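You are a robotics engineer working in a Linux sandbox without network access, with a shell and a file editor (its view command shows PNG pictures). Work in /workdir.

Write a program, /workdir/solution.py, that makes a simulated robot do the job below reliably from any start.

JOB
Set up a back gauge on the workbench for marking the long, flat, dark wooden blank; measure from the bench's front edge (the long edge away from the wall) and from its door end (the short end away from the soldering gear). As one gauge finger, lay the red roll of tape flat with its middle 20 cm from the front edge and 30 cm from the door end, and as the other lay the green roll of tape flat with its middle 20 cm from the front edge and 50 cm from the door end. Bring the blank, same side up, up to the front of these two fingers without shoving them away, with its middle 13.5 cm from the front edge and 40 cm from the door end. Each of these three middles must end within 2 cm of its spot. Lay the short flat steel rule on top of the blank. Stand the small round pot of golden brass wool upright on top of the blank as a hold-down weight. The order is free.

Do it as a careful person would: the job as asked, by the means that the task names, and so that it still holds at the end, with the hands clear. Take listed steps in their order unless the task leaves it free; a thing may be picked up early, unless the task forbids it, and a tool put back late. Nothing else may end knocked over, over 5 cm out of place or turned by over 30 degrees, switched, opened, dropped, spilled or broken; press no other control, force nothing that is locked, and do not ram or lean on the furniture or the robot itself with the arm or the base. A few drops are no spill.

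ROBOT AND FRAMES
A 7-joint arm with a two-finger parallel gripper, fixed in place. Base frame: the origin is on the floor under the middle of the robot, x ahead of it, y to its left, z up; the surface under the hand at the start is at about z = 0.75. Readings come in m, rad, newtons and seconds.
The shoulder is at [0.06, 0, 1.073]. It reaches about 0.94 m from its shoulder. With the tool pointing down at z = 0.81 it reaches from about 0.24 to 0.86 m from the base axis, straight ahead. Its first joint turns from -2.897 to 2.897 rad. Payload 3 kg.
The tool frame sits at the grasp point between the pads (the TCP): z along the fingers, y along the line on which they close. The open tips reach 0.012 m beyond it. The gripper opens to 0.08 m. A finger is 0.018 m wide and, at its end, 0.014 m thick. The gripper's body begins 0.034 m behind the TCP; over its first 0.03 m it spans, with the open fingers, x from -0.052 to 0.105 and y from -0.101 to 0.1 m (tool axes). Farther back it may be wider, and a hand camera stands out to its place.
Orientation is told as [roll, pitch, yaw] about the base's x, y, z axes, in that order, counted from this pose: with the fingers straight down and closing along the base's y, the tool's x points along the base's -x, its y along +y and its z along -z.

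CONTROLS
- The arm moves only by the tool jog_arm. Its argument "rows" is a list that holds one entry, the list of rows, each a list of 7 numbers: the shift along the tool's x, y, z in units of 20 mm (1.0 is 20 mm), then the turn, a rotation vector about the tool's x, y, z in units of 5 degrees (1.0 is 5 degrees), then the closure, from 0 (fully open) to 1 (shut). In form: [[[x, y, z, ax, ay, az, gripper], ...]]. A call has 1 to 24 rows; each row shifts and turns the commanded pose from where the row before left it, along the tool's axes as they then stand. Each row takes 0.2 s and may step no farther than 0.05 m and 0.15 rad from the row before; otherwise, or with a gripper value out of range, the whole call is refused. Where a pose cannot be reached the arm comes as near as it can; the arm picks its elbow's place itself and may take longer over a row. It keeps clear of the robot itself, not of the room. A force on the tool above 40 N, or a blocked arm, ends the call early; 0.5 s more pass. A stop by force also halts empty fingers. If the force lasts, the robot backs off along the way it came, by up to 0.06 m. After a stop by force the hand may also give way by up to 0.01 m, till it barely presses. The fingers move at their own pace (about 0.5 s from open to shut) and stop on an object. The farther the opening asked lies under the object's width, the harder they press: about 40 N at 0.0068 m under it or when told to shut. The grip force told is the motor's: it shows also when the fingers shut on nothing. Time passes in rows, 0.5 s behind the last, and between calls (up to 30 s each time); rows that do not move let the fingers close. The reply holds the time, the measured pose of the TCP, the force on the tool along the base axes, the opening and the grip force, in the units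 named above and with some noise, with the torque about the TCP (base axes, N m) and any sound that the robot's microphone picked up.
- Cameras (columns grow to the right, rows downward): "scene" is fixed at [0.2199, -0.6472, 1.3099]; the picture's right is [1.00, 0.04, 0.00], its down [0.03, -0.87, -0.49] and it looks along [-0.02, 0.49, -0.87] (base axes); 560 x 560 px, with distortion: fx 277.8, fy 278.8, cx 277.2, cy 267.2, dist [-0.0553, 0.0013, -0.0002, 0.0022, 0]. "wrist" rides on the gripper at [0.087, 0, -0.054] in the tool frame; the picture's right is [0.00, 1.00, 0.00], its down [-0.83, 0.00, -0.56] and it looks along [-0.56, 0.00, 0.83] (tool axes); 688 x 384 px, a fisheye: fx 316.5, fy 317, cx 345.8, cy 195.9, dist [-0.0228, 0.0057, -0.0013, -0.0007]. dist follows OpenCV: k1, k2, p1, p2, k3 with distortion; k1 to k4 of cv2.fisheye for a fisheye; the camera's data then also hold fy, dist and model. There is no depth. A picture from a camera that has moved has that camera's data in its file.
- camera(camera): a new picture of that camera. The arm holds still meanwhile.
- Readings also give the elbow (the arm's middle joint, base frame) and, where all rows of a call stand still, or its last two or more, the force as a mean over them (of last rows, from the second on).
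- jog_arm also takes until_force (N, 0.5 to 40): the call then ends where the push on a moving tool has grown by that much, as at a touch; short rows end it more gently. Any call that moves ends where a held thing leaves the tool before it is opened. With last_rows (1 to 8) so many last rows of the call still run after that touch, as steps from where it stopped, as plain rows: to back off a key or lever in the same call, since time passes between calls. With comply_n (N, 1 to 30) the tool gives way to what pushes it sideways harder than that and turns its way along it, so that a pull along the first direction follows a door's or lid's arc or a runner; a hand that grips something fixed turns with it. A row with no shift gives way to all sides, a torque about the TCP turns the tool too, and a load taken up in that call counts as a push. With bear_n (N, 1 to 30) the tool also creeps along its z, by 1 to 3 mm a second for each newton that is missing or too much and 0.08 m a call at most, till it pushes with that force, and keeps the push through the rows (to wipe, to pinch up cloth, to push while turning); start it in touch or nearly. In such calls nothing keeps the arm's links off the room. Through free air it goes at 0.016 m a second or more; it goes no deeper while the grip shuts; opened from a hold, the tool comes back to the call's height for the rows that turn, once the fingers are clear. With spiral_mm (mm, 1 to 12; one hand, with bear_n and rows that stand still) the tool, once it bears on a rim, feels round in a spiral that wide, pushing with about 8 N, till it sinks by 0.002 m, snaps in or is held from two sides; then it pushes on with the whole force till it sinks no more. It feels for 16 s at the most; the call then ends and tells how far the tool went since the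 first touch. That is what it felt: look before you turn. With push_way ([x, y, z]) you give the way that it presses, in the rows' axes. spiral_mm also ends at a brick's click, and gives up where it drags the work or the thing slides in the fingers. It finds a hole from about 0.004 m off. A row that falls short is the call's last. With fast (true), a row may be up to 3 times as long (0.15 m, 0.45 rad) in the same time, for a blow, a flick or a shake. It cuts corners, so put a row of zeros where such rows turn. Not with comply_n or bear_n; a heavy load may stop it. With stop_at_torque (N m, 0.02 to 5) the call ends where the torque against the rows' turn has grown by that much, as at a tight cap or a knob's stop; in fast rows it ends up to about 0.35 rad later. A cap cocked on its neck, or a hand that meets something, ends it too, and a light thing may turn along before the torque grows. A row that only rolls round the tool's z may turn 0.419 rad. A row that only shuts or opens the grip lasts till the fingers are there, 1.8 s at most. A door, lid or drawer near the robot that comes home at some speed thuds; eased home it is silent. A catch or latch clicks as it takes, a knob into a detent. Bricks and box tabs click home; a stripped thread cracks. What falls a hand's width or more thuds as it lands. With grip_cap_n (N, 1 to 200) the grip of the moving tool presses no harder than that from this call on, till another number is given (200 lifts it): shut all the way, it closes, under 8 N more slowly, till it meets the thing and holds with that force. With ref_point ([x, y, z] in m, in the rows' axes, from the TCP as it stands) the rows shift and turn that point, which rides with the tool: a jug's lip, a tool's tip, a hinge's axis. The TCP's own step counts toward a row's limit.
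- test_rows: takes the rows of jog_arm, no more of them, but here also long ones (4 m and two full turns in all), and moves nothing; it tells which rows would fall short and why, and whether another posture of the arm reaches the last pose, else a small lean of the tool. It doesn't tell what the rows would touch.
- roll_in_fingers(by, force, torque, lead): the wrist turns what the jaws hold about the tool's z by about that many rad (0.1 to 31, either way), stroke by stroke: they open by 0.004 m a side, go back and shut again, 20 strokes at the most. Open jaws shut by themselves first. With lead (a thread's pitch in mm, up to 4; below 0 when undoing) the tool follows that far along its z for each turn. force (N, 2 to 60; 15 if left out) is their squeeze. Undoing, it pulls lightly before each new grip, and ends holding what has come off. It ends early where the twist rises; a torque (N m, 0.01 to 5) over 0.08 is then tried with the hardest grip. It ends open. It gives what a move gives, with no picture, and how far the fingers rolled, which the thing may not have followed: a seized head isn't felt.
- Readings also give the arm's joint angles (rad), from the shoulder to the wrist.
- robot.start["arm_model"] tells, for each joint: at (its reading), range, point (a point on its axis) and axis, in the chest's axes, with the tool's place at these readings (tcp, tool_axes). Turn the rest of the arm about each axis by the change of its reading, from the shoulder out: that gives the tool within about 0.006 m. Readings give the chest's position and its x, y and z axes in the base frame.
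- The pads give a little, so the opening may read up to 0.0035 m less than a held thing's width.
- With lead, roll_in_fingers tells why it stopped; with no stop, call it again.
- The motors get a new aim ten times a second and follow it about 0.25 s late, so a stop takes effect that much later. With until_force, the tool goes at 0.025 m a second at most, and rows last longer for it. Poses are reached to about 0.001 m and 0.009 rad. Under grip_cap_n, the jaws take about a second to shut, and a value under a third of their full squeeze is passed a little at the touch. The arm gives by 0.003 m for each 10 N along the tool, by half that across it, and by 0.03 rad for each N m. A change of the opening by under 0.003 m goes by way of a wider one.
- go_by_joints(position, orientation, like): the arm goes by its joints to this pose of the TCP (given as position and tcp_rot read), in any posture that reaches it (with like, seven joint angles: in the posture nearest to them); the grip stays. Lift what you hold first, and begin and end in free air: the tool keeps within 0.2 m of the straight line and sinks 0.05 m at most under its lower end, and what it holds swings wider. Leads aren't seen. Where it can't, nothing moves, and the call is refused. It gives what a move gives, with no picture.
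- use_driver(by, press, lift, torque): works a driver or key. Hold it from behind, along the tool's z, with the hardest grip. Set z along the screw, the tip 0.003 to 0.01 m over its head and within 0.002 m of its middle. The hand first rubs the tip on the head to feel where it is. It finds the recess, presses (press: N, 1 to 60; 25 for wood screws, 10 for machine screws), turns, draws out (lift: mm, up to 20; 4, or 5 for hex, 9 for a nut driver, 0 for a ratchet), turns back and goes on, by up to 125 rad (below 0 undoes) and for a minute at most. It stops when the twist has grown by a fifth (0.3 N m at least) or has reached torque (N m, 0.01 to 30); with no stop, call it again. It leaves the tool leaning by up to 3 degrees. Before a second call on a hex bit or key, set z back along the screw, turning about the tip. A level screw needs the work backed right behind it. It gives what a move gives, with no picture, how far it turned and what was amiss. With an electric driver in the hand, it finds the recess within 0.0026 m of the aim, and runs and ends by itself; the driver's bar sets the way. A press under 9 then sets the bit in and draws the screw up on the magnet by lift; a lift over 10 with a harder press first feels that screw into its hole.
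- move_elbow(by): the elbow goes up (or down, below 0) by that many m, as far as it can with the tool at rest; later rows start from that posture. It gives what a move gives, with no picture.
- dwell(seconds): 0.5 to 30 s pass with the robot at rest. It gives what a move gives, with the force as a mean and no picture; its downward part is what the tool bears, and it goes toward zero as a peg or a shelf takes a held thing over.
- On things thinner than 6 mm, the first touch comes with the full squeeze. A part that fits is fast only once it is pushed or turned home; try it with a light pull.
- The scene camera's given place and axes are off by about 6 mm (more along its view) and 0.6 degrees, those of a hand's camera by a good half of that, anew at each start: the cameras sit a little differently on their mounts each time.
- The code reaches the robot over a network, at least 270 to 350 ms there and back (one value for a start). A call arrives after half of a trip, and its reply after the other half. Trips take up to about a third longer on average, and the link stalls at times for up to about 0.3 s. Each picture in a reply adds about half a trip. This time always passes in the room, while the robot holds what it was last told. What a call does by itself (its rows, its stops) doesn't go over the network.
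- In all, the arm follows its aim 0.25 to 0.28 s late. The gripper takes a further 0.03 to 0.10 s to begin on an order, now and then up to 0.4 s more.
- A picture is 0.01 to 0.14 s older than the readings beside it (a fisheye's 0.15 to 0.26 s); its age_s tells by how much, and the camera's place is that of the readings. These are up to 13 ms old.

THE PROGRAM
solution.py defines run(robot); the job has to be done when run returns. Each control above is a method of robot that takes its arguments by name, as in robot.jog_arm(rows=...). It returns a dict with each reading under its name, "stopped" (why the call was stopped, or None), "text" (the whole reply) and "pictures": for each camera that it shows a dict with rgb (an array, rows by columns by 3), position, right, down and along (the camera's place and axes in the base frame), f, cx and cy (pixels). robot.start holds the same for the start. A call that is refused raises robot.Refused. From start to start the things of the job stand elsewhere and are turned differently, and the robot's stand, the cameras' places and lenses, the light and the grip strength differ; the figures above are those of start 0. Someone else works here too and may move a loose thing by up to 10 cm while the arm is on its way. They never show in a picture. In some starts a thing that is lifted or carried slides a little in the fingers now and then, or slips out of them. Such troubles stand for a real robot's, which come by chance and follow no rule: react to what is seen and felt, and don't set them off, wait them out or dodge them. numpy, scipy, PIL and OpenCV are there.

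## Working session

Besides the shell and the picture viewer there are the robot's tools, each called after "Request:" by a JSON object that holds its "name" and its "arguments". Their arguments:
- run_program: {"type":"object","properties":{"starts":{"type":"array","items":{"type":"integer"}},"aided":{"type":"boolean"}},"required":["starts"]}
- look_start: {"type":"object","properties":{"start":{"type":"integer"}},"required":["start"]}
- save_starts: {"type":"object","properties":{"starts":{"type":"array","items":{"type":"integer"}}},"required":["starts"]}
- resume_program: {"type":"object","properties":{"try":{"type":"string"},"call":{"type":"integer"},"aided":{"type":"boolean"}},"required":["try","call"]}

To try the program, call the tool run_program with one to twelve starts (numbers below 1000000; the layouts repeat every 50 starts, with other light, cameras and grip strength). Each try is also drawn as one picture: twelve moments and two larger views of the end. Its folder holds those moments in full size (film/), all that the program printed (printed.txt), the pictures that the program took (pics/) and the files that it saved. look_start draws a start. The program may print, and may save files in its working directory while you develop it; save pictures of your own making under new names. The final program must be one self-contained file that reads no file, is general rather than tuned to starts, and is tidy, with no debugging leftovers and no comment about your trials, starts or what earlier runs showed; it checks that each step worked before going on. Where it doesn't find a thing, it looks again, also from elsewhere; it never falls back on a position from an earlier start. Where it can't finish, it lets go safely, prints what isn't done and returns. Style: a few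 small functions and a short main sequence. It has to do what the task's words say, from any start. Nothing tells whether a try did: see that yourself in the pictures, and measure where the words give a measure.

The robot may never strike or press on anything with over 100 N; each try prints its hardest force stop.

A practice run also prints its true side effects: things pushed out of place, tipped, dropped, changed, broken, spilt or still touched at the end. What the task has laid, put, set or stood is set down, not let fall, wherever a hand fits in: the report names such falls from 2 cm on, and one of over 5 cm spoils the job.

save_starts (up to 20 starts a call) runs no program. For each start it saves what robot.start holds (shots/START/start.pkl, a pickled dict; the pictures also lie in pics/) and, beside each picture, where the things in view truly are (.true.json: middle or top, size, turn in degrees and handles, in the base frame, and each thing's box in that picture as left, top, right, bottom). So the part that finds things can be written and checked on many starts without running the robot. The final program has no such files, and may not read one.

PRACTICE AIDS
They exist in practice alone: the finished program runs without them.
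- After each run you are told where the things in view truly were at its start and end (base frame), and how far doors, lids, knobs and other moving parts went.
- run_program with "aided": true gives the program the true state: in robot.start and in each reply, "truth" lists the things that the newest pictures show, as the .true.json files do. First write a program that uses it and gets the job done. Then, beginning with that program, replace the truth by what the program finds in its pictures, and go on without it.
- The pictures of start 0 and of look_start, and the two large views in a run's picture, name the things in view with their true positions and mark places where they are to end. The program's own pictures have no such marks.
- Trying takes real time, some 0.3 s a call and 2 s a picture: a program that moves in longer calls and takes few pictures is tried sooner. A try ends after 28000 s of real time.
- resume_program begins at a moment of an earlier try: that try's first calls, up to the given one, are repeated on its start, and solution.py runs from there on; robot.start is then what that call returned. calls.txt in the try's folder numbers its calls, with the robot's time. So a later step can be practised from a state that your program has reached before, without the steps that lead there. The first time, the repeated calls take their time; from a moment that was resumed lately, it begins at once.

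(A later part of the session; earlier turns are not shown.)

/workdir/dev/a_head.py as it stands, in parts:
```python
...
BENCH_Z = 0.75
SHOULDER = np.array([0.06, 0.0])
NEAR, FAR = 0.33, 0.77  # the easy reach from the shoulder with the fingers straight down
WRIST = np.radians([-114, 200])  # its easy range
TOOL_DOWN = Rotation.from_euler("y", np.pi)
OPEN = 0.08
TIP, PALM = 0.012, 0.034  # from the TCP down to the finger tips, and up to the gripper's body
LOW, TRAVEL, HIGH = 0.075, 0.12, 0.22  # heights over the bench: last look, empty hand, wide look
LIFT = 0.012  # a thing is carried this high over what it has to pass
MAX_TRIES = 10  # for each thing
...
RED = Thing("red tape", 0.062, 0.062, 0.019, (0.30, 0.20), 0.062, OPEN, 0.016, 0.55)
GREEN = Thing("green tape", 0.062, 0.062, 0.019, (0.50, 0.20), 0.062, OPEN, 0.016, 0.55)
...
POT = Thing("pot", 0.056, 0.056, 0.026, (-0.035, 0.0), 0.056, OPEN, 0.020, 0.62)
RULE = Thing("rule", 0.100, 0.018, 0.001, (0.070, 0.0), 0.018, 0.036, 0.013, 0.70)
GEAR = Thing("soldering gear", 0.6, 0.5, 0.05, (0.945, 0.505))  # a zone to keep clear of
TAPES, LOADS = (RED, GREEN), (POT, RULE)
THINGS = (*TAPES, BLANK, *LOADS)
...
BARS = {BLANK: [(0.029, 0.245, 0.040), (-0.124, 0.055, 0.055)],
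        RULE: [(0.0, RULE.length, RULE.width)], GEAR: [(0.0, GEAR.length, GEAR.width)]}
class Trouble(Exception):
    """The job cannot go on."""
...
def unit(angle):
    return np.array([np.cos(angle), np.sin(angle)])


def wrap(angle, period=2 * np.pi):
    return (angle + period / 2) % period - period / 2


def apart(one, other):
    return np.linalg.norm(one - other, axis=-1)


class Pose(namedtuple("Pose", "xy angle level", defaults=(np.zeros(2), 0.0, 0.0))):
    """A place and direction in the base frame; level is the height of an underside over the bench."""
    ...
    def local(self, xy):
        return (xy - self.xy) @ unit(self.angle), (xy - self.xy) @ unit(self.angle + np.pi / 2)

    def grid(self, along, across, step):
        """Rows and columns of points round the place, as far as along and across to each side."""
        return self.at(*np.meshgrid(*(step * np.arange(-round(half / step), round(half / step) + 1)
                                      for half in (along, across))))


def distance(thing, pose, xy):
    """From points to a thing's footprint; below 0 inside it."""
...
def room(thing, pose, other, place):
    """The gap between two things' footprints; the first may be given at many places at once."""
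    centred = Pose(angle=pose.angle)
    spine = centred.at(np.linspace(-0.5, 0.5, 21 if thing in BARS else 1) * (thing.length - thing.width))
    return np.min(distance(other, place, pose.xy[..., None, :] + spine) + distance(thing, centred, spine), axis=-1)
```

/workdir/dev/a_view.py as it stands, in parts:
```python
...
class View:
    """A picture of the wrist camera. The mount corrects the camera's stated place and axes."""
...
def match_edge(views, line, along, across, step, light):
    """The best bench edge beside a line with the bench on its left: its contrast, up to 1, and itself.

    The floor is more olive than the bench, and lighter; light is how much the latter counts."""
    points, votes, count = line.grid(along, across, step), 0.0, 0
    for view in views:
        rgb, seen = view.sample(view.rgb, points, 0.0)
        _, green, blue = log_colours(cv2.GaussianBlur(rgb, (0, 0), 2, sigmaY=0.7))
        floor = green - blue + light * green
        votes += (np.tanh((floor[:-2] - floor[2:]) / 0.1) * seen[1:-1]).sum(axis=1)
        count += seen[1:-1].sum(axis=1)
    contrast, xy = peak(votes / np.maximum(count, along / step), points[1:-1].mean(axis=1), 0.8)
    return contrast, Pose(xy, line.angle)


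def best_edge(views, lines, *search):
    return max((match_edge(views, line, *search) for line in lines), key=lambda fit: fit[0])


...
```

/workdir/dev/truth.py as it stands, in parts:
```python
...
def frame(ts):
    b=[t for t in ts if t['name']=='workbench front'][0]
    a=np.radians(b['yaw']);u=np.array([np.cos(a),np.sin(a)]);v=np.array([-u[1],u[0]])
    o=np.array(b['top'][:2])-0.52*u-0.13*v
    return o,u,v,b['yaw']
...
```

```bash
cd /workdir/dev; sed -i 's|np.maximum(count, along / step)|np.maximum(count, len(views) * along / step)|' a_view.py
cat > a_arm.py <<'E'
# ---------------------------------------------------------------- the arm

def bearing(xy):
    return np.arctan2(xy[1] - SHOULDER[1], xy[0] - SHOULDER[0])


def wrist_turn(heading, xy):
    """The turn of the wrist for this heading, counted from pointing away from the shoulder."""
    return wrap(heading - bearing(xy) - WRIST.mean()) + WRIST.mean()


def unwound(heading, xy):
    """A heading as the wrist gets there: the straight way between two of these stays in its range."""
    return bearing(xy) + wrist_turn(heading, xy)


def posture(start, point, turn):
    """The joint angles that reach a pose with the elbow upright."""
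    model = start["arm_model"]
    joints = [*zip(model["at"], model["point"], np.array(model["axis"]))]

    def miss(angles):
        tcp, axes = np.array(model["tcp"]), Rotation.from_matrix(np.transpose(model["tool_axes"]))
        for angle, (reading, pivot, axis) in zip(angles[::-1], joints[::-1]):
            joint = Rotation.from_rotvec(axis * (angle - reading))
            tcp, axes = joint.apply(tcp - pivot) + pivot, joint * axes
        return [*(tcp + start["chest position"] - point), *(axes * (turn * TOOL_DOWN).inv()).as_rotvec(), angles[2]]

    wrist = wrist_turn(turn.as_euler("ZYX")[0], point)
    return least_squares(miss, [bearing(point), 0.3, 0, 2, 0, 0.9, -wrist]).x


class Arm:
    """Moves the hand by place, height over the bench, heading (the way that its camera looks)
    and lean (the finger tips ahead of the wrist)."""

    def __init__(self, robot):
        self.robot, self.state, self.closure = robot, robot.start, 0.0
        self.aim, self.turn = self.measured()

    def measured(self):
        return np.array(self.state["position"], float), Rotation.from_euler("xyz", self.state["tcp_rot"])

    @property
    def xy(self):
        return self.aim[:2]

    @property
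    def height(self):
        return self.aim[2] - BENCH_Z

    @property
    def heading(self):
        return unwound(self.turn.as_euler("ZYX")[0], self.xy)

    def travel(self, xy, height, heading):
        """Takes the empty, open hand to a pose, or as near as is easy, by a way well above the bench."""
        self.let_go()
        xy = SHOULDER + np.clip(apart(xy, SHOULDER), NEAR, FAR) * unit(bearing(xy))
        heading = bearing(xy) + np.clip(wrist_turn(heading, xy), *WRIST)
        aim, turn = np.array([*xy, BENCH_Z + max(height, TRAVEL)]), Rotation.from_euler("z", heading)
        try:
            self.state = self.robot.go_by_joints(position=aim.tolist(), orientation=turn.as_euler("xyz").tolist(),
                                                 like=posture(self.robot.start, aim, turn).tolist())
            self.aim, self.turn = aim, turn
            self.settle()
        except self.robot.Refused:
            self.move(xy, max(height, TRAVEL), heading, 0.0)
        if height < TRAVEL:
            self.move(height=height)

    def move(self, xy=None, height=None, heading=None, lean=None, step=0.03, **options):
        """Goes in a straight line; what is left out stays. Tells whether it got to the end."""
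        _, pitch, roll = self.turn.as_euler("ZYX")
        xy = self.xy if xy is None else xy
        start = np.array([*self.aim, self.heading, pitch, roll])
        end = np.array([*xy, self.aim[2] if height is None else BENCH_Z + height,
                        unwound(self.heading if heading is None else heading, xy),
                        pitch if lean is None else -lean, 0.0])
        count = max(apart(start[:3], end[:3]) / step, apart(start[3:], end[3:]) / min(0.13, 8 * step), 1)
        return self.follow(np.linspace(start, end, int(np.ceil(count)) + 1)[1:], **options)

    def follow(self, poses, **options):
        """Goes through poses (x, y, z, yaw, pitch, roll), a row each. Tells whether it got to the end."""
        for first in range(0, len(poses), 24):
            rows = []
            for pose in poses[first:first + 24]:
                turn, to_tool = Rotation.from_euler("ZYX", pose[3:]), (self.turn * TOOL_DOWN).inv()
                rows.append([*to_tool.apply(pose[:3] - self.aim) / 0.02,
                             *(to_tool * turn * TOOL_DOWN).as_rotvec() / np.radians(5), self.closure])
                self.aim, self.turn = pose[:3], turn
            self.state = self.robot.jog_arm(rows=[np.array(rows).tolist()], **options)
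            if not self.settle():
                return False
        return True

    def settle(self):
        """Rows count from the commanded pose, which a call that falls short sets back to where the tool is."""
        short = self.state["stopped"] or any(name.startswith("out of reach") for name in self.state)
        (point, turn), share = self.measured(), 1.0 if short else 0.25
        self.aim = self.aim + share * (point - self.aim)
        self.turn = Rotation.from_rotvec(share * (turn * self.turn.inv()).as_rotvec()) * self.turn
        return not short

    def feel_down(self, height, force=3.0, step=0.002):
        """Sinks slowly toward this height, and tells whether it met something."""
        return not self.move(height=height, step=step, until_force=force)

    def jaws(self, gap, force=200):
        self.closure = 1 - gap / OPEN
        for _ in range(3):
            self.state = self.robot.jog_arm(rows=[[[0] * 6 + [self.closure]]], grip_cap_n=force)
            if self.settle():
                return

    def holds(self, thing):
        return abs(self.state["finger_gap"] - thing.hold + 0.001) < 0.004 and self.state["finger_force"] > 3

    def let_go(self):
        """Sets down whatever is between the fingers, and rises with them open."""
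        if self.state["finger_force"] > 3 and 0.005 < self.state["finger_gap"] < 0.075:
            self.feel_down(TIP - 0.002, 4)
            self.move(height=self.height + 0.001)
            self.jaws(min(self.state["finger_gap"] + 0.02, OPEN))
        if self.height < TRAVEL - 0.005:
            self.move(height=TRAVEL, step=0.02)
        if self.closure > 0:
            self.jaws(OPEN)


E
cat > a_scene.py <<'E'
# ---------------------------------------------------------------- finding the bench and the things

class Scene:
    """Where the bench and the things were last seen, and the looks that it takes to know."""

    def __init__(self, robot, arm):
        self.robot, self.arm, self.mount = robot, arm, np.zeros(6)
        self.views = [View(robot.start["pictures"]["wrist"], self.mount)]
        self.bench, self.known = None, {}

    def look(self, xy, height, heading):
        self.arm.travel(xy, height, heading)
        self.views.append(View(self.robot.camera(camera="wrist")["pictures"]["wrist"], self.mount))
        return self.views[-1]

    def survey(self):
        """Finds the bench, trues the camera on the rolls of tape, and measures the bench again."""
        self.bench = self.find_bench()
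        self.true_camera()
        self.look(self.bench.at(0.15, 0.12), HIGH, self.bench.angle + np.pi)
        front = self.fit_front(self.bench.moved(0.45))
        self.bench = self.fit_corner(front, -0.45, self.views, 0.02)[1]
        for thing in (*TAPES, BLANK, POT):
            self.locate(thing)

    def find_bench(self):
        """Finds the edge that faces the robot, and follows it to the left as far as its corner."""
        home = self.arm.xy - SHOULDER
        for swing in (0.0, 0.5, -0.5):
            xy = SHOULDER + Pose(angle=swing).at(*home)
            for side in (-np.pi / 2, np.pi / 2):
                self.look(xy, HIGH, bearing(xy) + side)
            lines = [Pose(0.35 * unit(way), way - np.pi / 2) for way in np.radians(np.arange(0, 360, 2))]
            front = best_edge(self.views, lines, 0.5, 0.25, 0.008, 0.15)[1]
            for along in (0.35, 0.1, -0.15, -0.4, -0.6):
                view = self.look(front.at(along, 0.12), HIGH, front.angle + np.pi)
                front = self.fit_front(front)
                contrast, corner = self.fit_corner(front, front.local(view.middle)[0] - 0.1, [view], 0.2)
                if contrast > 0.3:
                    return corner
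        raise Trouble("the bench's front edge and door end were not found")

    def fit_front(self, line):
        """From in front of the edge the bench's face hides the floor, so only views from above it count."""
        views = [view for view in self.views if line.local(view.xy)[1] > 0.02]
        for span, step in ((0.1, 0.004), (0.01, 0.002)):
            lines = [line.moved(0, 0, turn) for turn in np.linspace(-span, span, 21)]
            line = best_edge(views, lines, 0.45, 12 * step, step, 0.0)[1]
        return line

    def fit_corner(self, front, along, views, reach):
        """The door end within reach of a place along the front edge: its contrast, and the bench's frame."""
        contrast, end = match_edge(views, front.moved(along, 0.12, -np.pi / 2), 0.08, reach, 0.002, 0.15)
        return contrast, front.moved(front.local(end.xy)[0])

    def true_camera(self):
        """Looks at the tapes from all sides, and corrects the mount till the looks agree."""
        for _ in range(3):
            first, sightings = len(self.views), []
            for tape in TAPES:
                self.locate(tape)
            for tape, side, height in ((RED, -90, TRAVEL), (GREEN, 0, HIGH), (RED, 90, HIGH), (GREEN, 180, TRAVEL)):
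                xy = self.known[tape].xy
                self.look(xy, height, bearing(xy) + np.radians(side))
            for view in self.views[first:]:
                sightings += [(view, tape, pose) for tape in TAPES if (pose := self.search(view, tape))]
            if len(sightings) >= 9:
                self.mount[:], scatter = fit_mount(sightings)
                if scatter < 1.5:
                    return
        raise Trouble("the looks at the tapes do not agree")

    def others(self, thing):
        gear = (GEAR, self.bench.moved(*GEAR.spot))
        return [(other, place) for other, place in self.known.items() if other is not thing] + [gear]

    def search(self, view, thing):
        """Where a thing shows in a view, on the bench or on another thing; None if it does not."""
        last = self.known.get(thing)
        near, reach = (last, 0.13) if last else (Pose(view.middle, self.bench.angle), 0.3)
        *supports, gear = self.others(thing)
        supports = [(other, place) for other, place in supports
                    if thing is not BLANK and other is not RULE and place.level == 0]

        def on_bench(xy):
            along, across = self.bench.local(xy)
            free = [distance(other, place, xy) > 0 for other, place in supports]
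            return np.all([along > 0, across > 0.01, across < 0.46, distance(*gear, xy) > -0.05, *free], axis=0)

        fits = [match(view, thing, near._replace(level=0.0), reach, self.bench, on_bench)]
        for other, place in supports:
            if distance(other, place, near.xy) < reach:
                fits.append(match(view, thing, place._replace(level=other.height), other.length / 2, self.bench,
                                  lambda xy: distance(other, place, xy) < 0))
        score, pose = max(fits, key=lambda fit: fit[0])
        expected = last and apart(pose.xy, last.xy) < 0.015
        return pose if score > thing.sure * (0.75 if expected else 1) else None

    def close_look(self, thing, height):
        """Measures a thing from above where it should be, and notes round things that have moved.
        Tells whether all still lay as known; a thing that is not there is forgotten."""
        before, last = dict(self.known), self.known[thing]
        if thing is BLANK:
            heading = self.bench.angle + np.pi / 2 + wrap(last.angle - self.bench.angle, np.pi)
        else:  # the camera keeps off the gear, which might hide the thing
            by_gear = distance(*self.others(thing)[-1], last.xy) < 0.13 and self.bench.local(last.xy)[1] > 0.22
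            heading = self.bench.angle + np.pi * (not by_gear)
        view = self.look(last.xy + thing.width / 2 * unit(heading), last.level + height, heading)
        for other in (*TAPES, POT):
            if other is not thing and other in before and (pose := self.search(view, other)):
                self.known[other] = pose if apart(pose.xy, before[other].xy) > 0.025 else before[other]
        if pose := self.search(view, thing):
            self.known[thing] = pose
            return all(apart(self.known[other].xy, place.xy) < 0.015 for other, place in before.items())
        del self.known[thing]
        return False

    def locate(self, thing):
        """Measures a thing from close by; where it has gone, looks for it from all over the bench."""
        lookouts = [(self.bench.at(along, across), HIGH, self.bench.angle + turn)
                    for turn in (np.pi / 2, np.pi) for across in (0.22, 0.05) for along in (0.5, 0.75, 0.25, 1.0)]
        while True:
            for _ in range(3):
                if thing in self.known and self.close_look(thing, TRAVEL + 0.05 * (thing is BLANK)):
                    return
            self.known.pop(thing, None)
            if not lookouts:
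                raise Trouble(f"the {thing.name} was not found")
            if pose := self.search(self.look(*lookouts.pop(0)), thing):
                self.known[thing] = pose


E
cat > a_job.py <<'E'
# ---------------------------------------------------------------- planning

def goal_of(scene, thing):
    """Where a thing is to end."""
    if thing in LOADS:
        return scene.known[BLANK].moved(*thing.spot)._replace(level=BLANK.height)
    spot = scene.bench.moved(*thing.spot)
    if thing is not BLANK:
        return spot
    # The blank keeps its direction, and is slewed so that head and bar both come close up to a finger.
    slew = 0.035 if np.cos(scene.known[BLANK].angle - spot.angle) > 0 else np.pi - 0.035
    gap = min(room(BLANK, spot.moved(0, 0, slew), tape, scene.known[tape]) for tape in TAPES)
    return spot.moved(0, np.clip(gap - 0.005, -0.004, 0.004), slew)


def miss(scene, thing):
    """How far a thing is from its goal, with a turn counted as a shift; a load may lie farther along."""
    pose, goal = scene.known[thing], goal_of(scene, thing)
    along, across = goal.local(pose.xy)
    turn = abs(wrap(pose.angle - goal.angle, np.pi)) * (thing in BARS)
    return np.hypot(along / (3 if thing in LOADS else 1), across) + turn * thing.length / 4 + abs(pose.level - goal.level)


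def hand_room(thing, grip, other, place):
    """The gap between another thing and the open hand, down at a grip on this one."""
    rise = place.level + other.height - grip.level - thing.grip
    parts = [grip.moved(0, side * (thing.opening / 2 + 0.008)).grid(0.008, 0.008, 0.008) for side in (-1, 1)]
    if rise > PALM - 0.005:  # it stands as high as the gripper's body and the camera
        parts += [grip.grid(0.04, 0.1, 0.02), grip.moved(-0.07).grid(0.04, 0.02, 0.02)]
    return min(distance(other, place, points).min() for points in parts) if rise > 0.002 - TIP else np.inf


def grip_cost(scene, thing, grip):
    """How awkward a grip is, in radians of turning that it would be worth to avoid it."""
    crowded = sum(max(0.012 - hand_room(thing, grip, other, place), 0) * (30 if other is GEAR else 500)
                  for other, place in scene.others(thing))
    wrist, beyond = wrist_turn(grip.angle, grip.xy), max(apart(grip.xy, SHOULDER) - FAR, 0)
    return crowded + 200 * beyond * (1 - np.cos(wrist)) + 100 * (not WRIST[0] < wrist < WRIST[1])


def plan_grips(scene, thing, goal):
    """The hand's place and heading for picking a thing up, and for setting it down at a goal."""
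    def choices(pose):
        if thing is BLANK:  # best at its centre of mass
            return [(pose.moved(shift - 0.015, 0, turn), 30 * abs(shift))
                    for shift in np.linspace(-0.04, 0.04, 9) for turn in (0, np.pi)]
        return [(pose.moved(0, 0, turn), 0) for turn in np.radians(range(0, 360, 180 if thing is RULE else 15))]

    picks, places = ([(grip, cost + grip_cost(scene, thing, grip)) for grip, cost in choices(pose)]
                     for pose in (scene.known[thing], goal))
    pairs = zip(picks, places) if thing is BLANK else ((pick, place) for pick in picks for place in places)

    def total(pair):
        (pick, pick_cost), (place, place_cost) = pair
        turn = abs(unwound(pick.angle, pick.xy) - unwound(place.angle, place.xy))
        return pick_cost + place_cost + 0.3 * turn + 0.1 * abs(wrist_turn(pick.angle, pick.xy) - WRIST.mean())

    return [grip for grip, _ in min(pairs, key=total)]


def in_the_way(scene, thing, goal):
    """What lies on a thing, on its goal or where the hand has to go; None if nothing does."""
    pose, (pick, place) = scene.known[thing], plan_grips(scene, thing, goal)
    for other, at in scene.others(thing)[:-1]:
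        top = at.level + other.height
        covers = top > pose.level + thing.height and room(thing, pose, other, at) < -0.005
        occupies = top > goal.level and room(thing, goal, other, at) < 0.001
        crowds = min(hand_room(thing, grip, other, at) for grip in (pick, place)) < 0
        if covers or occupies or crowds and (thing is not RULE or other is POT):
            return other
    return None


def clear_places(scene):
    """A grid of places on the clear front part of the bench that the arm reaches with ease."""
    places = scene.bench.moved(0.55, 0.2).grid(0.4, 0.14, 0.02).reshape(-1, 2)
    return places[abs(apart(places, SHOULDER) - (NEAR + FAR) / 2) < (FAR - NEAR) / 2]


def parking(scene, thing):
    """The nearest place where a thing is in the way of nothing, with room for the hand."""
    pose, places = scene.known[thing], clear_places(scene)
    *taken, gear = scene.others(thing)
    taken += [(other, goal_of(scene, other)) for other in (*TAPES, BLANK) if other is not thing]
    free = np.min([distance(*gear, places) - 0.08]
                  + [room(thing, Pose(places, pose.angle), other, place) for other, place in taken], axis=0)
    return Pose(places[np.argmin(apart(places, pose.xy) + 20 * np.maximum(0.05 - free, 0))], pose.angle)


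def via_point(scene, thing, start, end):
    """The corner of the shortest two-legged way that passes over nothing; the thing turns on the first leg."""
    vias = np.vstack([clear_places(scene), (start.xy + end.xy) / 2])
    cost = 0
    for begin, finish, angles in ((start.xy, vias, (start.angle, end.angle)), (vias, end.xy, (end.angle,) * 2)):
        load = 1.0
        for share in np.linspace(0, 1, 12):
            pose = Pose(begin + share * (finish - begin), np.interp(share, (0, 1), angles))
            load += sum(15 * (place.level + other.height) * (room(thing, pose, other, place) < 0.02)
                        for other, place in scene.others(thing) if place.level + other.height > end.level)
        cost += load * apart(begin, finish)
    return vias[np.argmin(cost)]


def safe_level(scene, thing, pose, lean):
    """How high a carried thing's underside has to be at a pose, for itself and for the hand."""
    under_hand = PALM + thing.grip - 0.105 * lean
    return LIFT + max(max(top * (room(thing, pose, other, place) < 0.02),
                          (top - under_hand) * (distance(other, place, pose.xy) < 0.12))
                      for other, place in scene.others(thing) for top in [place.level + other.height])


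def next_move(scene, done, thing, waiting=()):
    """What to move now, and where to, so that this thing can get to its goal."""
    if thing not in scene.known:
        scene.locate(thing)
    ready = thing not in done and thing not in waiting and (thing not in LOADS or BLANK in done)
    goal = goal_of(scene, thing) if ready else parking(scene, thing)
    other = in_the_way(scene, thing, goal)
    if other is None or thing in waiting:
        return thing, goal
    return next_move(scene, done, other, (*waiting, thing))


# ---------------------------------------------------------------- handling

def lean_for(thing, xy):
    """A lean lets the hand reach farther, and lifts its front over what stands beside a load."""
    return np.clip((apart(xy, SHOULDER) - FAR) / 0.2, 0.12 * (thing in LOADS), 0.27)


def touch_rule(arm, grip, gap, press):
    """Sets the finger tips down at the rule's level, and tells whether they got there."""
    arm.jaws(gap)
    if not (arm.move(grip.xy, heading=grip.angle, lean=lean_for(RULE, grip.xy))
            and arm.move(height=grip.level + 0.045)
            and arm.feel_down(grip.level + TIP - 0.005) and arm.height < grip.level + TIP + 0.005):
        return False
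    arm.move(height=arm.height - press)
    return True


def pick_up(arm, thing, grip):
    """Closes the fingers on a thing, and tells whether they hold it."""
    if thing is RULE:
        if touch_rule(arm, grip, RULE.opening, 0.001):
            arm.jaws(0.014, 7)
            arm.jaws(0.013, 25)
    else:
        if thing.opening < OPEN:
            arm.jaws(thing.opening)
        if (arm.move(grip.xy, heading=grip.angle, lean=lean_for(thing, grip.xy))
                and arm.move(height=grip.level + 0.055) and not arm.feel_down(grip.level + thing.grip, 4, 0.004)):
            arm.jaws(0)
    return arm.holds(thing)


def drag_rule(scene, goal):
    """Draws the rule to a free place with the finger tips on top of it."""
    grips = [scene.known[RULE].moved(0, 0, side) for side in (-np.pi / 2, np.pi / 2)]
    if touch_rule(scene.arm, min(grips, key=lambda grip: grip_cost(scene, RULE, grip)), 0.02, 0.002):
        scene.arm.move(via_point(scene, RULE, scene.known[RULE], goal), step=0.004)
        scene.arm.move(goal.xy, step=0.004)
        scene.known[RULE] = goal


def draw_out(scene, thing):
    """Slides a gripped thing clear of the gear, which may overhang it; returns its new pose."""
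    arm, pose = scene.arm, scene.known[thing]
    places = pose.grid(0.08, 0.08, 0.005).reshape(-1, 2)
    crowded = room(thing, Pose(places, pose.angle), *scene.others(thing)[-1]) < 0.028
    shift = places[np.argmin(apart(places, pose.xy) + crowded)] - pose.xy
    if shift.any():
        arm.move(arm.xy + shift, arm.height + 0.001, step=0.008)
    return pose._replace(xy=pose.xy + shift)


def carry(scene, thing, pick, place, goal):
    """Takes a gripped thing low over the bench to just above its goal; tells whether it is still held."""
    arm = scene.arm
    offset = scene.known[thing].local(pick.xy)[0]
    start, lean = draw_out(scene, thing), -arm.turn.as_euler("ZYX")[1]
    turn = unwound(place.angle, place.xy) - arm.heading
    # The blank comes up to the fingers from the front.
    end = Pose(goal.xy - 0.025 * (thing is BLANK) * unit(scene.bench.angle + np.pi / 2), start.angle + turn, goal.level)
    corners = [(*start.xy, start.angle), (*via_point(scene, thing, start, end), end.angle), (*end.xy, end.angle)]
    poses = [start]
    for one, other in zip(np.array(corners), np.array(corners[1:])):
        count = int(max(apart(one[:2], other[:2]) / 0.018, abs(one[2] - other[2]) / 0.11)) + 1
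        poses += [Pose(station[:2], station[2]) for station in np.linspace(one, other, count + 1)[1:]]
    levels = [safe_level(scene, thing, pose, lean) for pose in poses]
    levels = [max(levels[max(index - 1, 0):index + 2]) for index in range(len(poses))]
    path = [[*pose.at(offset), BENCH_Z + level + thing.grip, arm.heading + pose.angle - start.angle, -lean, 0]
            for pose, level in zip(poses, levels)]
    return (arm.holds(thing) and arm.move(height=levels[0] + thing.grip, step=0.01) and arm.holds(thing)
            and arm.follow(np.array(path[1:])) and arm.holds(thing)
            and arm.move(place.xy, step=0.005, until_force=6) and arm.holds(thing))


def shift(scene, thing, goal):
    """One try at moving a thing to a goal; the scene then holds the best guess of where it is."""
    arm, (pick, place) = scene.arm, plan_grips(scene, thing, goal)
    if thing is RULE and min(hand_room(RULE, pick, *other) for other in scene.others(RULE)) < -0.001:
        drag_rule(scene, parking(scene, RULE))
    elif pick_up(arm, thing, pick):
        arrived = carry(scene, thing, pick, place, goal)
        scene.known[thing] = goal if arrived else scene.known[thing]._replace(xy=arm.xy)
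    arm.let_go()


# ---------------------------------------------------------------- the job

def review(scene, done, thing, lenient):
    """Looks at a thing and notes whether it is where it is to end."""
    scene.locate(thing)
    placed = miss(scene, thing) < (0.013 if lenient or thing in done else 0.007)
    if placed and (thing not in LOADS or BLANK in done):
        done.add(thing)
    else:
        done.discard(thing)


def set_up(scene, done):
    """Moves one thing after the other till a look at each finds them all in place."""
    tries = Counter()
    while pending := [thing for thing in THINGS if thing not in done]:
        thing, goal = next_move(scene, done, pending[0])
        tries[thing] += 1
        if tries[thing] > MAX_TRIES:
            raise Trouble(f"the {thing.name} could not be put in place")
        if scene.close_look(thing, LOW):
            shift(scene, thing, goal)
        for moved in (BLANK, thing) if thing in LOADS else (thing,):
            review(scene, done, moved, tries[moved] > 3)
        if len(done) == len(THINGS):
            for placed in THINGS:
                review(scene, done, placed, True)


def run(robot):
    arm, done = Arm(robot), set()
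    scene = Scene(robot, arm)
    try:
        scene.survey()
        set_up(scene, done)
    except (Trouble, robot.Refused) as trouble:
        print(f"Stopped: {trouble}. Not done:", ", ".join(thing.name for thing in THINGS if thing not in done))
    arm.let_go()
    arm.move(height=HIGH)
E
cat > z_log.py <<'E'


# ---- development logging (never in the final file)
import json as _json, time as _time, pickle as _pickle
_NAMES={RED:'insulating tape',GREEN:'insulating tape',BLANK:'dark timber offcut',POT:'brass wool tip cleaner',RULE:'steel rule'}
_L=dict(T=[],B=None,log=[],n=0,f=None)
def _log(*a):
    open('log.txt','a').write(' '.join(map(str,a))+'\n')
def _uv(sc,xy): return '(%.3f %.3f)'%sc.bench.local(np.array(xy))
_run=run
def run(robot):
    T=robot.start.get('truth')
    if T:
        b=[t for t in T if t['name']=='workbench front'][0];p=Pose(np.array(b['top'][:2]),np.radians(b['yaw']));_L['B']=p.moved(-0.52,-0.13)
    cam=robot.camera
    def camera(**k):
        r=cam(**k);_L['T']=r.get('truth') or [];_L['n']+=1;_L['log'].append(_L['T']);_json.dump(_L['log'],open('truth.json','w'));return r
    robot.camera=camera;t0=_time.process_time()
    _run(robot);sc=_L['sc']
    print('end t=%.0f pics=%d cpu=%.0f'%(sc.arm.state['time'],_L['n'],_time.process_time()-t0),_L.get('notes',''))
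def _note(s): _L['notes']=_L.get('notes','')+' '+s
_init=Scene.__init__
def _i(self,*a): _init(self,*a);_L['sc']=self
Scene.__init__=_i
_survey=Scene.survey
def _s(self):
    _survey(self);B=_L['B']
    _pickle.dump(dict(mount=self.mount,bench=tuple(self.bench)),open('state.pkl','wb'))
    if B: 
        e=[np.round(1000*np.array(B.moved(*t.spot).local(self.bench.at(*t.spot))),1).tolist() for t in TAPES];_log('bench error',e);_note('bench%s'%e[0])
Scene.survey=_s
_fm=fit_mount
def fit_mount(s):
    m,e=_fm(s);_log('mount',len(s),np.round(m*1000,1),'scatter %.2f'%e);return m,e
_fc=Scene.fit_corner
def _c(self,*a):
    c,p=_fc(self,*a);B=_L['B'];_log('corner %.2f'%c,B and '(%.3f %.3f) %.1f'%(*B.local(p.xy),np.degrees(wrap(p.angle-B.angle))));return c,p
Scene.fit_corner=_c
_match=match;_S=[]
def match(*a):
    r=_match(*a);_S.append('%.2f'%r[0]);return r
_search=Scene.search
def _se(self,view,thing):
    _S.clear();p=_search(self,view,thing);o=''
    c=[t for t in _L['T'] if t['name']==_NAMES[thing]]
    if p and c and view is self.views[-1]:
        t=min(c,key=lambda t:apart(np.array(t['centre'][:2]),p.xy));e=np.array(Pose(np.array(t['centre'][:2]),self.bench.angle).local(p.xy))*1000
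        o='err %.1f %.1f'%tuple(e)+(' %.1fdeg'%np.degrees(wrap(p.angle-np.radians(t['yaw']),np.pi if thing is RULE else 2*np.pi)) if thing in BARS else '')+' lev %.3f tilt %s'%(t['foot_top_z'][0]-BENCH_Z,t['tilt'])
    _log('  see',self.views.index(view),thing.name,'/'.join(_S),p and _uv(self,p.xy)+' %.0f %.3f'%(np.degrees(wrap(p.angle-self.bench.angle)),p.level),o);return p
Scene.search=_se
_cl=Scene.close_look
def _k(self,thing,h):
    r=_cl(self,thing,h);_log(' close',len(self.views)-1,thing.name,h,r,'t=%.0f'%self.arm.state['time'])
    if not r and h==LOW: _note('moved:'+thing.name[:3])
    return r
Scene.close_look=_k
_pu=pick_up
def pick_up(arm,thing,grip):
    r=_pu(arm,thing,grip);sc=_L['sc'];_log('PICK',thing.name,r,_uv(sc,arm.xy),'hd %.0f h %.4f gap %.4f'%(np.degrees(wrap(grip.angle-sc.bench.angle)),arm.height,arm.state['finger_gap']),'t=%.0f'%arm.state['time'])
    _note(thing.name[:3]+('' if r else ':NOPICK'));return r
_ca=carry
def carry(sc,thing,pick,place,goal):
    r=_ca(sc,thing,pick,place,goal);arm=sc.arm;_log('CARRY',thing.name,r,_uv(sc,arm.xy),'goal',_uv(sc,goal.xy),'hd %.0f h %.4f gap %.4f'%(np.degrees(wrap(place.angle-sc.bench.angle)),arm.height,arm.state['finger_gap']),arm.state['stopped'],'t=%.0f'%arm.state['time'])
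    if not r: _note('LOST' if not arm.holds(thing) else 'STOPPED')
    return r
_vp=via_point
def via_point(sc,*a):
    r=_vp(sc,*a);_log(' via',_uv(sc,r));return r
_dr=drag_rule
def drag_rule(sc,g):
    _dr(sc,g);_log('DRAG',_uv(sc,g.xy),_uv(sc,sc.arm.xy));_note('drag')
_rv=review
def review(sc,done,thing,l):
    _rv(sc,done,thing,l);_log('REVIEW',thing.name,'%.4f'%miss(sc,thing),thing in done)
_st=Arm.settle
def _t(self):
    r=_st(self)
    if not r:
        k=[k for k in self.state if k.startswith('out of')];_log('   short',str(self.state['stopped'])[:70],k,'h %.4f'%self.height)
        if k: _note('REACH')
    return r
Arm.settle=_t
E
cat > mk.sh <<'E'
#!/bin/bash
cd /workdir/dev; cat a_head.py a_view.py a_arm.py a_scene.py a_job.py > final.py
if [ "$1" = final ]; then cp final.py ../solution.py; else cat final.py z_log.py > ../solution.py; fi
python3 -c "import ast;ast.parse(open('../solution.py').read())"; python3 -m pyflakes final.py 2>/dev/null; wc -l final.py; awk 'length>120{print FILENAME": "FNR" too long"}' final.py
E
chmod +x mk.sh; ./mk.sh; python3 --version
```

```text
784 final.py
final.py: 557 too long
Python 3.13.15
```

Request:
{"name": "run_program", "arguments": {"starts": [0], "aided": true}}

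```text
start 0: the program ran to its end; ended at 284 s after 153 calls; force stops 0; side effects: none; picture: runs/018_start0/film.png
truly, at the start (base frame, m): insulating tape middle [0.27, -0.62, 0.759], turned -180.0 degrees; workbench front top [0.23, -0.42, 0.75], turned -180.0 degrees; insulating tape middle [0.351, -0.607, 0.759], turned -174.0 degrees; dark timber offcut middle [0.069, -0.385, 0.765], turned -180.0 degrees; steel rule middle [0.18, -0.64, 0.751], turned 180.0 degrees; brass wool tip cleaner middle [0.159, -0.669, 0.764], turned -101.0 degrees; desoldering pump middle [0.475, -0.723, 0.759], turned -125.0 degrees; pump release button middle [0.464, -0.739, 0.771], slid to -0.0 (shut 0.0, open 0.002); pump plunger middle [0.451, -0.758, 0.763], slid to 0.034 (shut 0.0, open 0.036)
truly, at the end (base frame, m): insulating tape middle [0.454, -0.492, 0.759], turned -179.0 degrees; workbench front top [0.23, -0.42, 0.75], turned -180.0 degrees; insulating tape middle [0.253, -0.493, 0.759], turned -174.0 degrees; dark timber offcut middle [0.349, -0.431, 0.765], turned -178.0 degrees; steel rule middle [0.18, -0.639, 0.751], turned 180.0 degrees; brass wool tip cleaner middle [0.382, -0.429, 0.788], turned -84.0 degrees; soldering iron middle [-0.255, -0.668, 0.789], turned -90.0 degrees; solder reel middle [-0.328, -0.636, 0.761], turned -90.0 degrees; iron stand middle [-0.255, -0.679, 0.779], turned -180.0 degrees; iron cord middle [-0.422, -0.64, 0.755]
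truly, parts that move: pump release button slides from 0 (shut) to 2 (open) mm: -0 at the start, -0 to -0 on the way, -0 at the end; pump plunger slides from 0 (shut) to 36 (open) mm: 34 at the start, 34 to 34 on the way, 34 at the end; tweezers leg turns from 0 (shut) to 4 (open) degrees: -0 at the start, -0 to -0 on the way, -0 at the end; meter dial turns from 0 (shut) to 180 (open) degrees: 90 at the start, 90 to 90 on the way, 90 at the end; narrow ribbon cable turns from -12 (shut) to 80 (open) degrees: 2 at the start, 2 to 2 on the way, 2 at the end; wide ribbon cable turns from -12 (shut) to 80 (open) degrees: -0 at the start, -0 to -0 on the way, -0 at the end
Stopped: the rule was not found. Not done: rule
end t=284 pics=50 cpu=23  bench[-3.1, 1.8] red gre bla pot
```

```bash
cd /workdir/runs/018_start0; ls; cat log.txt | cut -c1-120
```

```text
calls.txt
film
film.png
log.txt
pics
printed.txt
solution.py
state.pkl
truth.json
corner 0.11 (0.814 0.006) -0.1
corner 0.14 (0.821 0.006) -0.2
corner 0.17 (0.561 0.006) -0.1
corner 0.40 (0.010 0.007) -0.1
  see 7 red tape 0.85 (0.472 0.318) 0 0.000 err 1.9 -5.5 lev 0.000 tilt 0
  see 8 red tape 0.92 (0.472 0.323) 0 0.000 err 2.0 -0.7 lev 0.000 tilt 0
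 close 8 red tape 0.12 True t=28
  see 9 green tape 0.80/0.14 (0.393 0.305) 0 0.000 err 3.9 -5.1 lev 0.000 tilt 0
  see 10 red tape 0.13/0.11 None 
  see 10 green tape 0.89/-0.00 (0.391 0.310) 0 0.000 err 2.4 -0.1 lev 0.000 tilt 0
 close 10 green tape 0.12 True t=35
  see 7 red tape 0.84/0.02 (0.472 0.318) 0 0.000 
  see 7 green tape 0.79/0.14 (0.393 0.305) 0 0.000 
  see 8 red tape 0.93/0.00 (0.472 0.323) 0 0.000 
  see 8 green tape 0.78/0.12 (0.393 0.311) 0 0.000 
  see 9 red tape 0.84/0.02 (0.472 0.318) 0 0.000 
  see 9 green tape 0.80/0.14 (0.393 0.305) 0 0.000 
  see 10 red tape 0.13/0.11 None 
  see 10 green tape 0.90/-0.00 (0.391 0.310) 0 0.000 
  see 11 red tape 0.96/0.13 (0.467 0.322) 0 0.000 
  see 11 green tape 0.13/0.00 None 
  see 12 red tape 0.94/0.13 (0.470 0.321) 0 0.000 
  see 12 green tape 0.92/0.08 (0.391 0.308) 0 0.000 
  see 13 red tape 0.93/0.00 (0.472 0.325) 0 0.000 
  see 13 green tape 0.75/0.12 (0.394 0.312) 0 0.000 
  see 14 red tape 0.70/0.13 (0.465 0.326) 0 0.000 err -5.3 2.0 lev 0.000 tilt 0
  see 14 green tape 0.88/0.00 (0.387 0.313) 0 0.000 err -2.2 2.7 lev 0.000 tilt 0
mount 14 [-1.   2.6 -4.4  4.6 -7.6  0. ] scatter 0.45
corner 0.21 (-0.003 0.001) 0.1
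  see 16 green tape 0.73/0.11 (0.399 0.314) -0 0.000 err -3.4 -1.0 lev 0.000 tilt 0
  see 16 red tape 0.90/0.00 (0.483 0.327) -0 0.000 err -0.7 -1.2 lev 0.000 tilt 0
 close 16 red tape 0.12 True t=60
  see 17 red tape 0.12/0.09 None 
  see 17 green tape 0.89/-0.00 (0.403 0.315) -0 0.000 err 1.0 -0.4 lev 0.000 tilt 0
 close 17 green tape 0.12 True t=62
  see 18 blank 0.40 None 
  see 19 blank 0.41 None 
  see 20 blank 0.45 None 
  see 21 blank 0.44 None 
  see 22 blank 0.81 (0.683 0.091) 0 0.000 err -0.8 -1.2 0.6deg lev 0.000 tilt 0
  see 23 red tape 0.00/0.00 None 
  see 23 green tape 0.04/-0.00 None 
  see 23 blank 0.77 (0.683 0.092) 0 0.000 err -0.5 -0.5 0.1deg lev 0.000 tilt 0
 close 23 blank 0.16999999999999998 True t=84
  see 24 pot 0.82/-0.00/-0.00/-0.00 (0.592 0.371) 0 0.000 err -2.0 -5.9 lev 0.000 tilt 1
  see 25 red tape 0.11/0.00/0.09 None 
  see 25 green tape -0.00/0.00 None 
  see 25 pot 0.93/-0.00 (0.593 0.376) 0 0.000 err -1.5 -0.5 lev 0.000 tilt 1
 close 25 pot 0.12 True t=91
bench error [[-3.1, 1.8], [-3.1, 2.2]]
  see 26 green tape 0.75/0.11 (0.400 0.314) -0 0.000 err -2.7 -1.2 lev 0.000 tilt 0
  see 26 pot 0.03/-0.00 None 
  see 26 red tape 0.86/0.00/0.00 (0.483 0.326) -0 0.000 err -0.5 -1.5 lev 0.000 tilt 0
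 close 26 red tape 0.075 True t=98
PICK red tape True (0.483 0.326) hd 150 h 0.0162 gap 0.0611 t=106
 via (0.510 0.260)
CARRY red tape True (0.300 0.200) goal (0.300 0.200) hd 150 h 0.0277 gap 0.0611 None t=113
   short stopped in row 8: the force on the tool changed by as much as was aske [] h 0.0162
  see 27 green tape 0.10/0.00 None 
  see 27 pot 0.00 None 
  see 27 red tape 0.94/0.00 (0.299 0.199) 0 0.000 err 0.3 -0.8 lev 0.000 tilt 0
 close 27 red tape 0.12 True t=121
REVIEW red tape 0.0008 True
  see 28 red tape 0.10/0.00 None 
  see 28 pot -0.00 None 
  see 28 green tape 0.89/0.00 (0.403 0.314) -0 0.000 err 0.4 -0.8 lev 0.000 tilt 0
 close 28 green tape 0.075 True t=125
PICK green tape True (0.402 0.314) hd 165 h 0.0160 gap 0.0604 t=133
 via (0.451 0.257)
CARRY green tape True (0.500 0.200) goal (0.500 0.200) hd 165 h 0.0285 gap 0.0604 None t=138
   short stopped in row 9: the force on the tool changed by as much as was aske [] h 0.0161
  see 29 red tape 0.80 (0.299 0.200) 0 0.000 err -0.6 -0.2 lev 0.000 tilt 0
  see 29 pot 0.07 None 
  see 29 green tape 0.90/0.00 (0.501 0.201) 0 0.000 err 0.7 -0.1 lev 0.000 tilt 0
 close 29 green tape 0.12 True t=146
REVIEW green tape 0.0011 True
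  see 30 red tape -0.00 None 
  see 30 green tape 0.10/0.09 None 
  see 30 pot 0.00 None 
  see 30 blank 0.85 (0.679 0.091) -0 0.000 err -4.4 -1.4 -0.4deg lev 0.000 tilt 0
 close 30 blank 0.075 True t=150
PICK blank True (0.664 0.092) hd 180 h 0.0146 gap 0.0398 t=161
 via (0.540 0.103)
CARRY blank True (0.385 0.139) goal (0.400 0.139) hd -178 h 0.0270 gap 0.0398 None t=168
   short stopped in row 9: the force on the tool changed by as much as was aske [] h 0.0140
  see 31 red tape 0.83/0.13 (0.298 0.200) 0 0.000 err -0.7 -0.5 lev 0.000 tilt 0
  see 31 green tape 0.79/0.14 (0.499 0.200) 0 0.000 err -0.9 -0.6 lev 0.000 tilt 0
  see 31 pot 0.08 None 
  see 31 blank 0.75 (0.403 0.138) 2 0.000 err -0.6 -1.2 -0.4deg lev 0.000 tilt 0
 close 31 blank 0.16999999999999998 True t=180
REVIEW blank 0.0042 True
  see 32 red tape 0.00/0.00 None 
  see 32 green tape 0.00/-0.00 None 
  see 32 pot 0.93 (0.592 0.376) 0 0.000 err -2.3 -0.7 lev 0.000 tilt 1
 close 32 pot 0.075 True t=185
PICK pot True (0.592 0.376) hd 0 h 0.0201 gap 0.0550 t=193
 via (0.478 0.256)
CARRY pot True (0.368 0.137) goal (0.368 0.137) hd 17 h 0.0575 gap 0.0550 None t=202
   short stopped in row 8: the force on the tool changed by as much as was aske [] h 0.0450
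  see 33 red tape 0.84/0.14 (0.299 0.200) 0 0.000 err -0.2 -0.5 lev 0.000 tilt 0
  see 33 green tape 0.79/0.14 (0.500 0.200) 0 0.000 err -0.2 -0.8 lev 0.000 tilt 0
  see 33 pot 0.44/-0.00/-0.00/0.97 (0.372 0.136) 2 0.025 err 1.0 -1.6 lev 0.025 tilt 0
  see 33 blank 0.67 (0.404 0.138) 2 0.000 err -0.4 -1.3 0.1deg lev 0.000 tilt 0
 close 33 blank 0.16999999999999998 True t=212
REVIEW blank 0.0038 True
  see 34 red tape 0.84/0.14 (0.299 0.200) 0 0.000 err -0.0 -0.5 lev 0.000 tilt 0
  see 34 green tape 0.00/0.00 None 
  see 34 pot 0.25/0.00/0.00/0.98 (0.373 0.137) 2 0.025 err 2.1 -0.5 lev 0.025 tilt 0
 close 34 pot 0.12 True t=216
REVIEW pot 0.0015 True
  see 35 rule 0.68/0.26/0.34/0.56 None 
  see 36 rule 0.66/0.45/0.45 None 
  see 37 rule 0.43/0.34/0.24/0.47 None 
  see 38 rule 0.46 None 
  see 39 rule 0.50/0.31/0.21/0.50 None 
  see 40 rule 0.54/0.21/0.53 None 
  see 41 rule 0.52/0.26/0.22/0.43 None 
  see 42 rule 0.31 None 
  see 43 rule 0.65/0.34/0.46/0.52 None 
  see 44 rule 0.50/0.41/0.48 None 
  see 45 rule 0.51/0.38/0.39 None 
  see 46 rule 0.55 None 
  see 47 rule 0.54/0.25/0.33/0.49 None 
  see 48 rule 0.54/0.16/0.48 None 
  see 49 rule 0.40/0.27/0.38 None 
  see 50 rule 0.34 None 
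```

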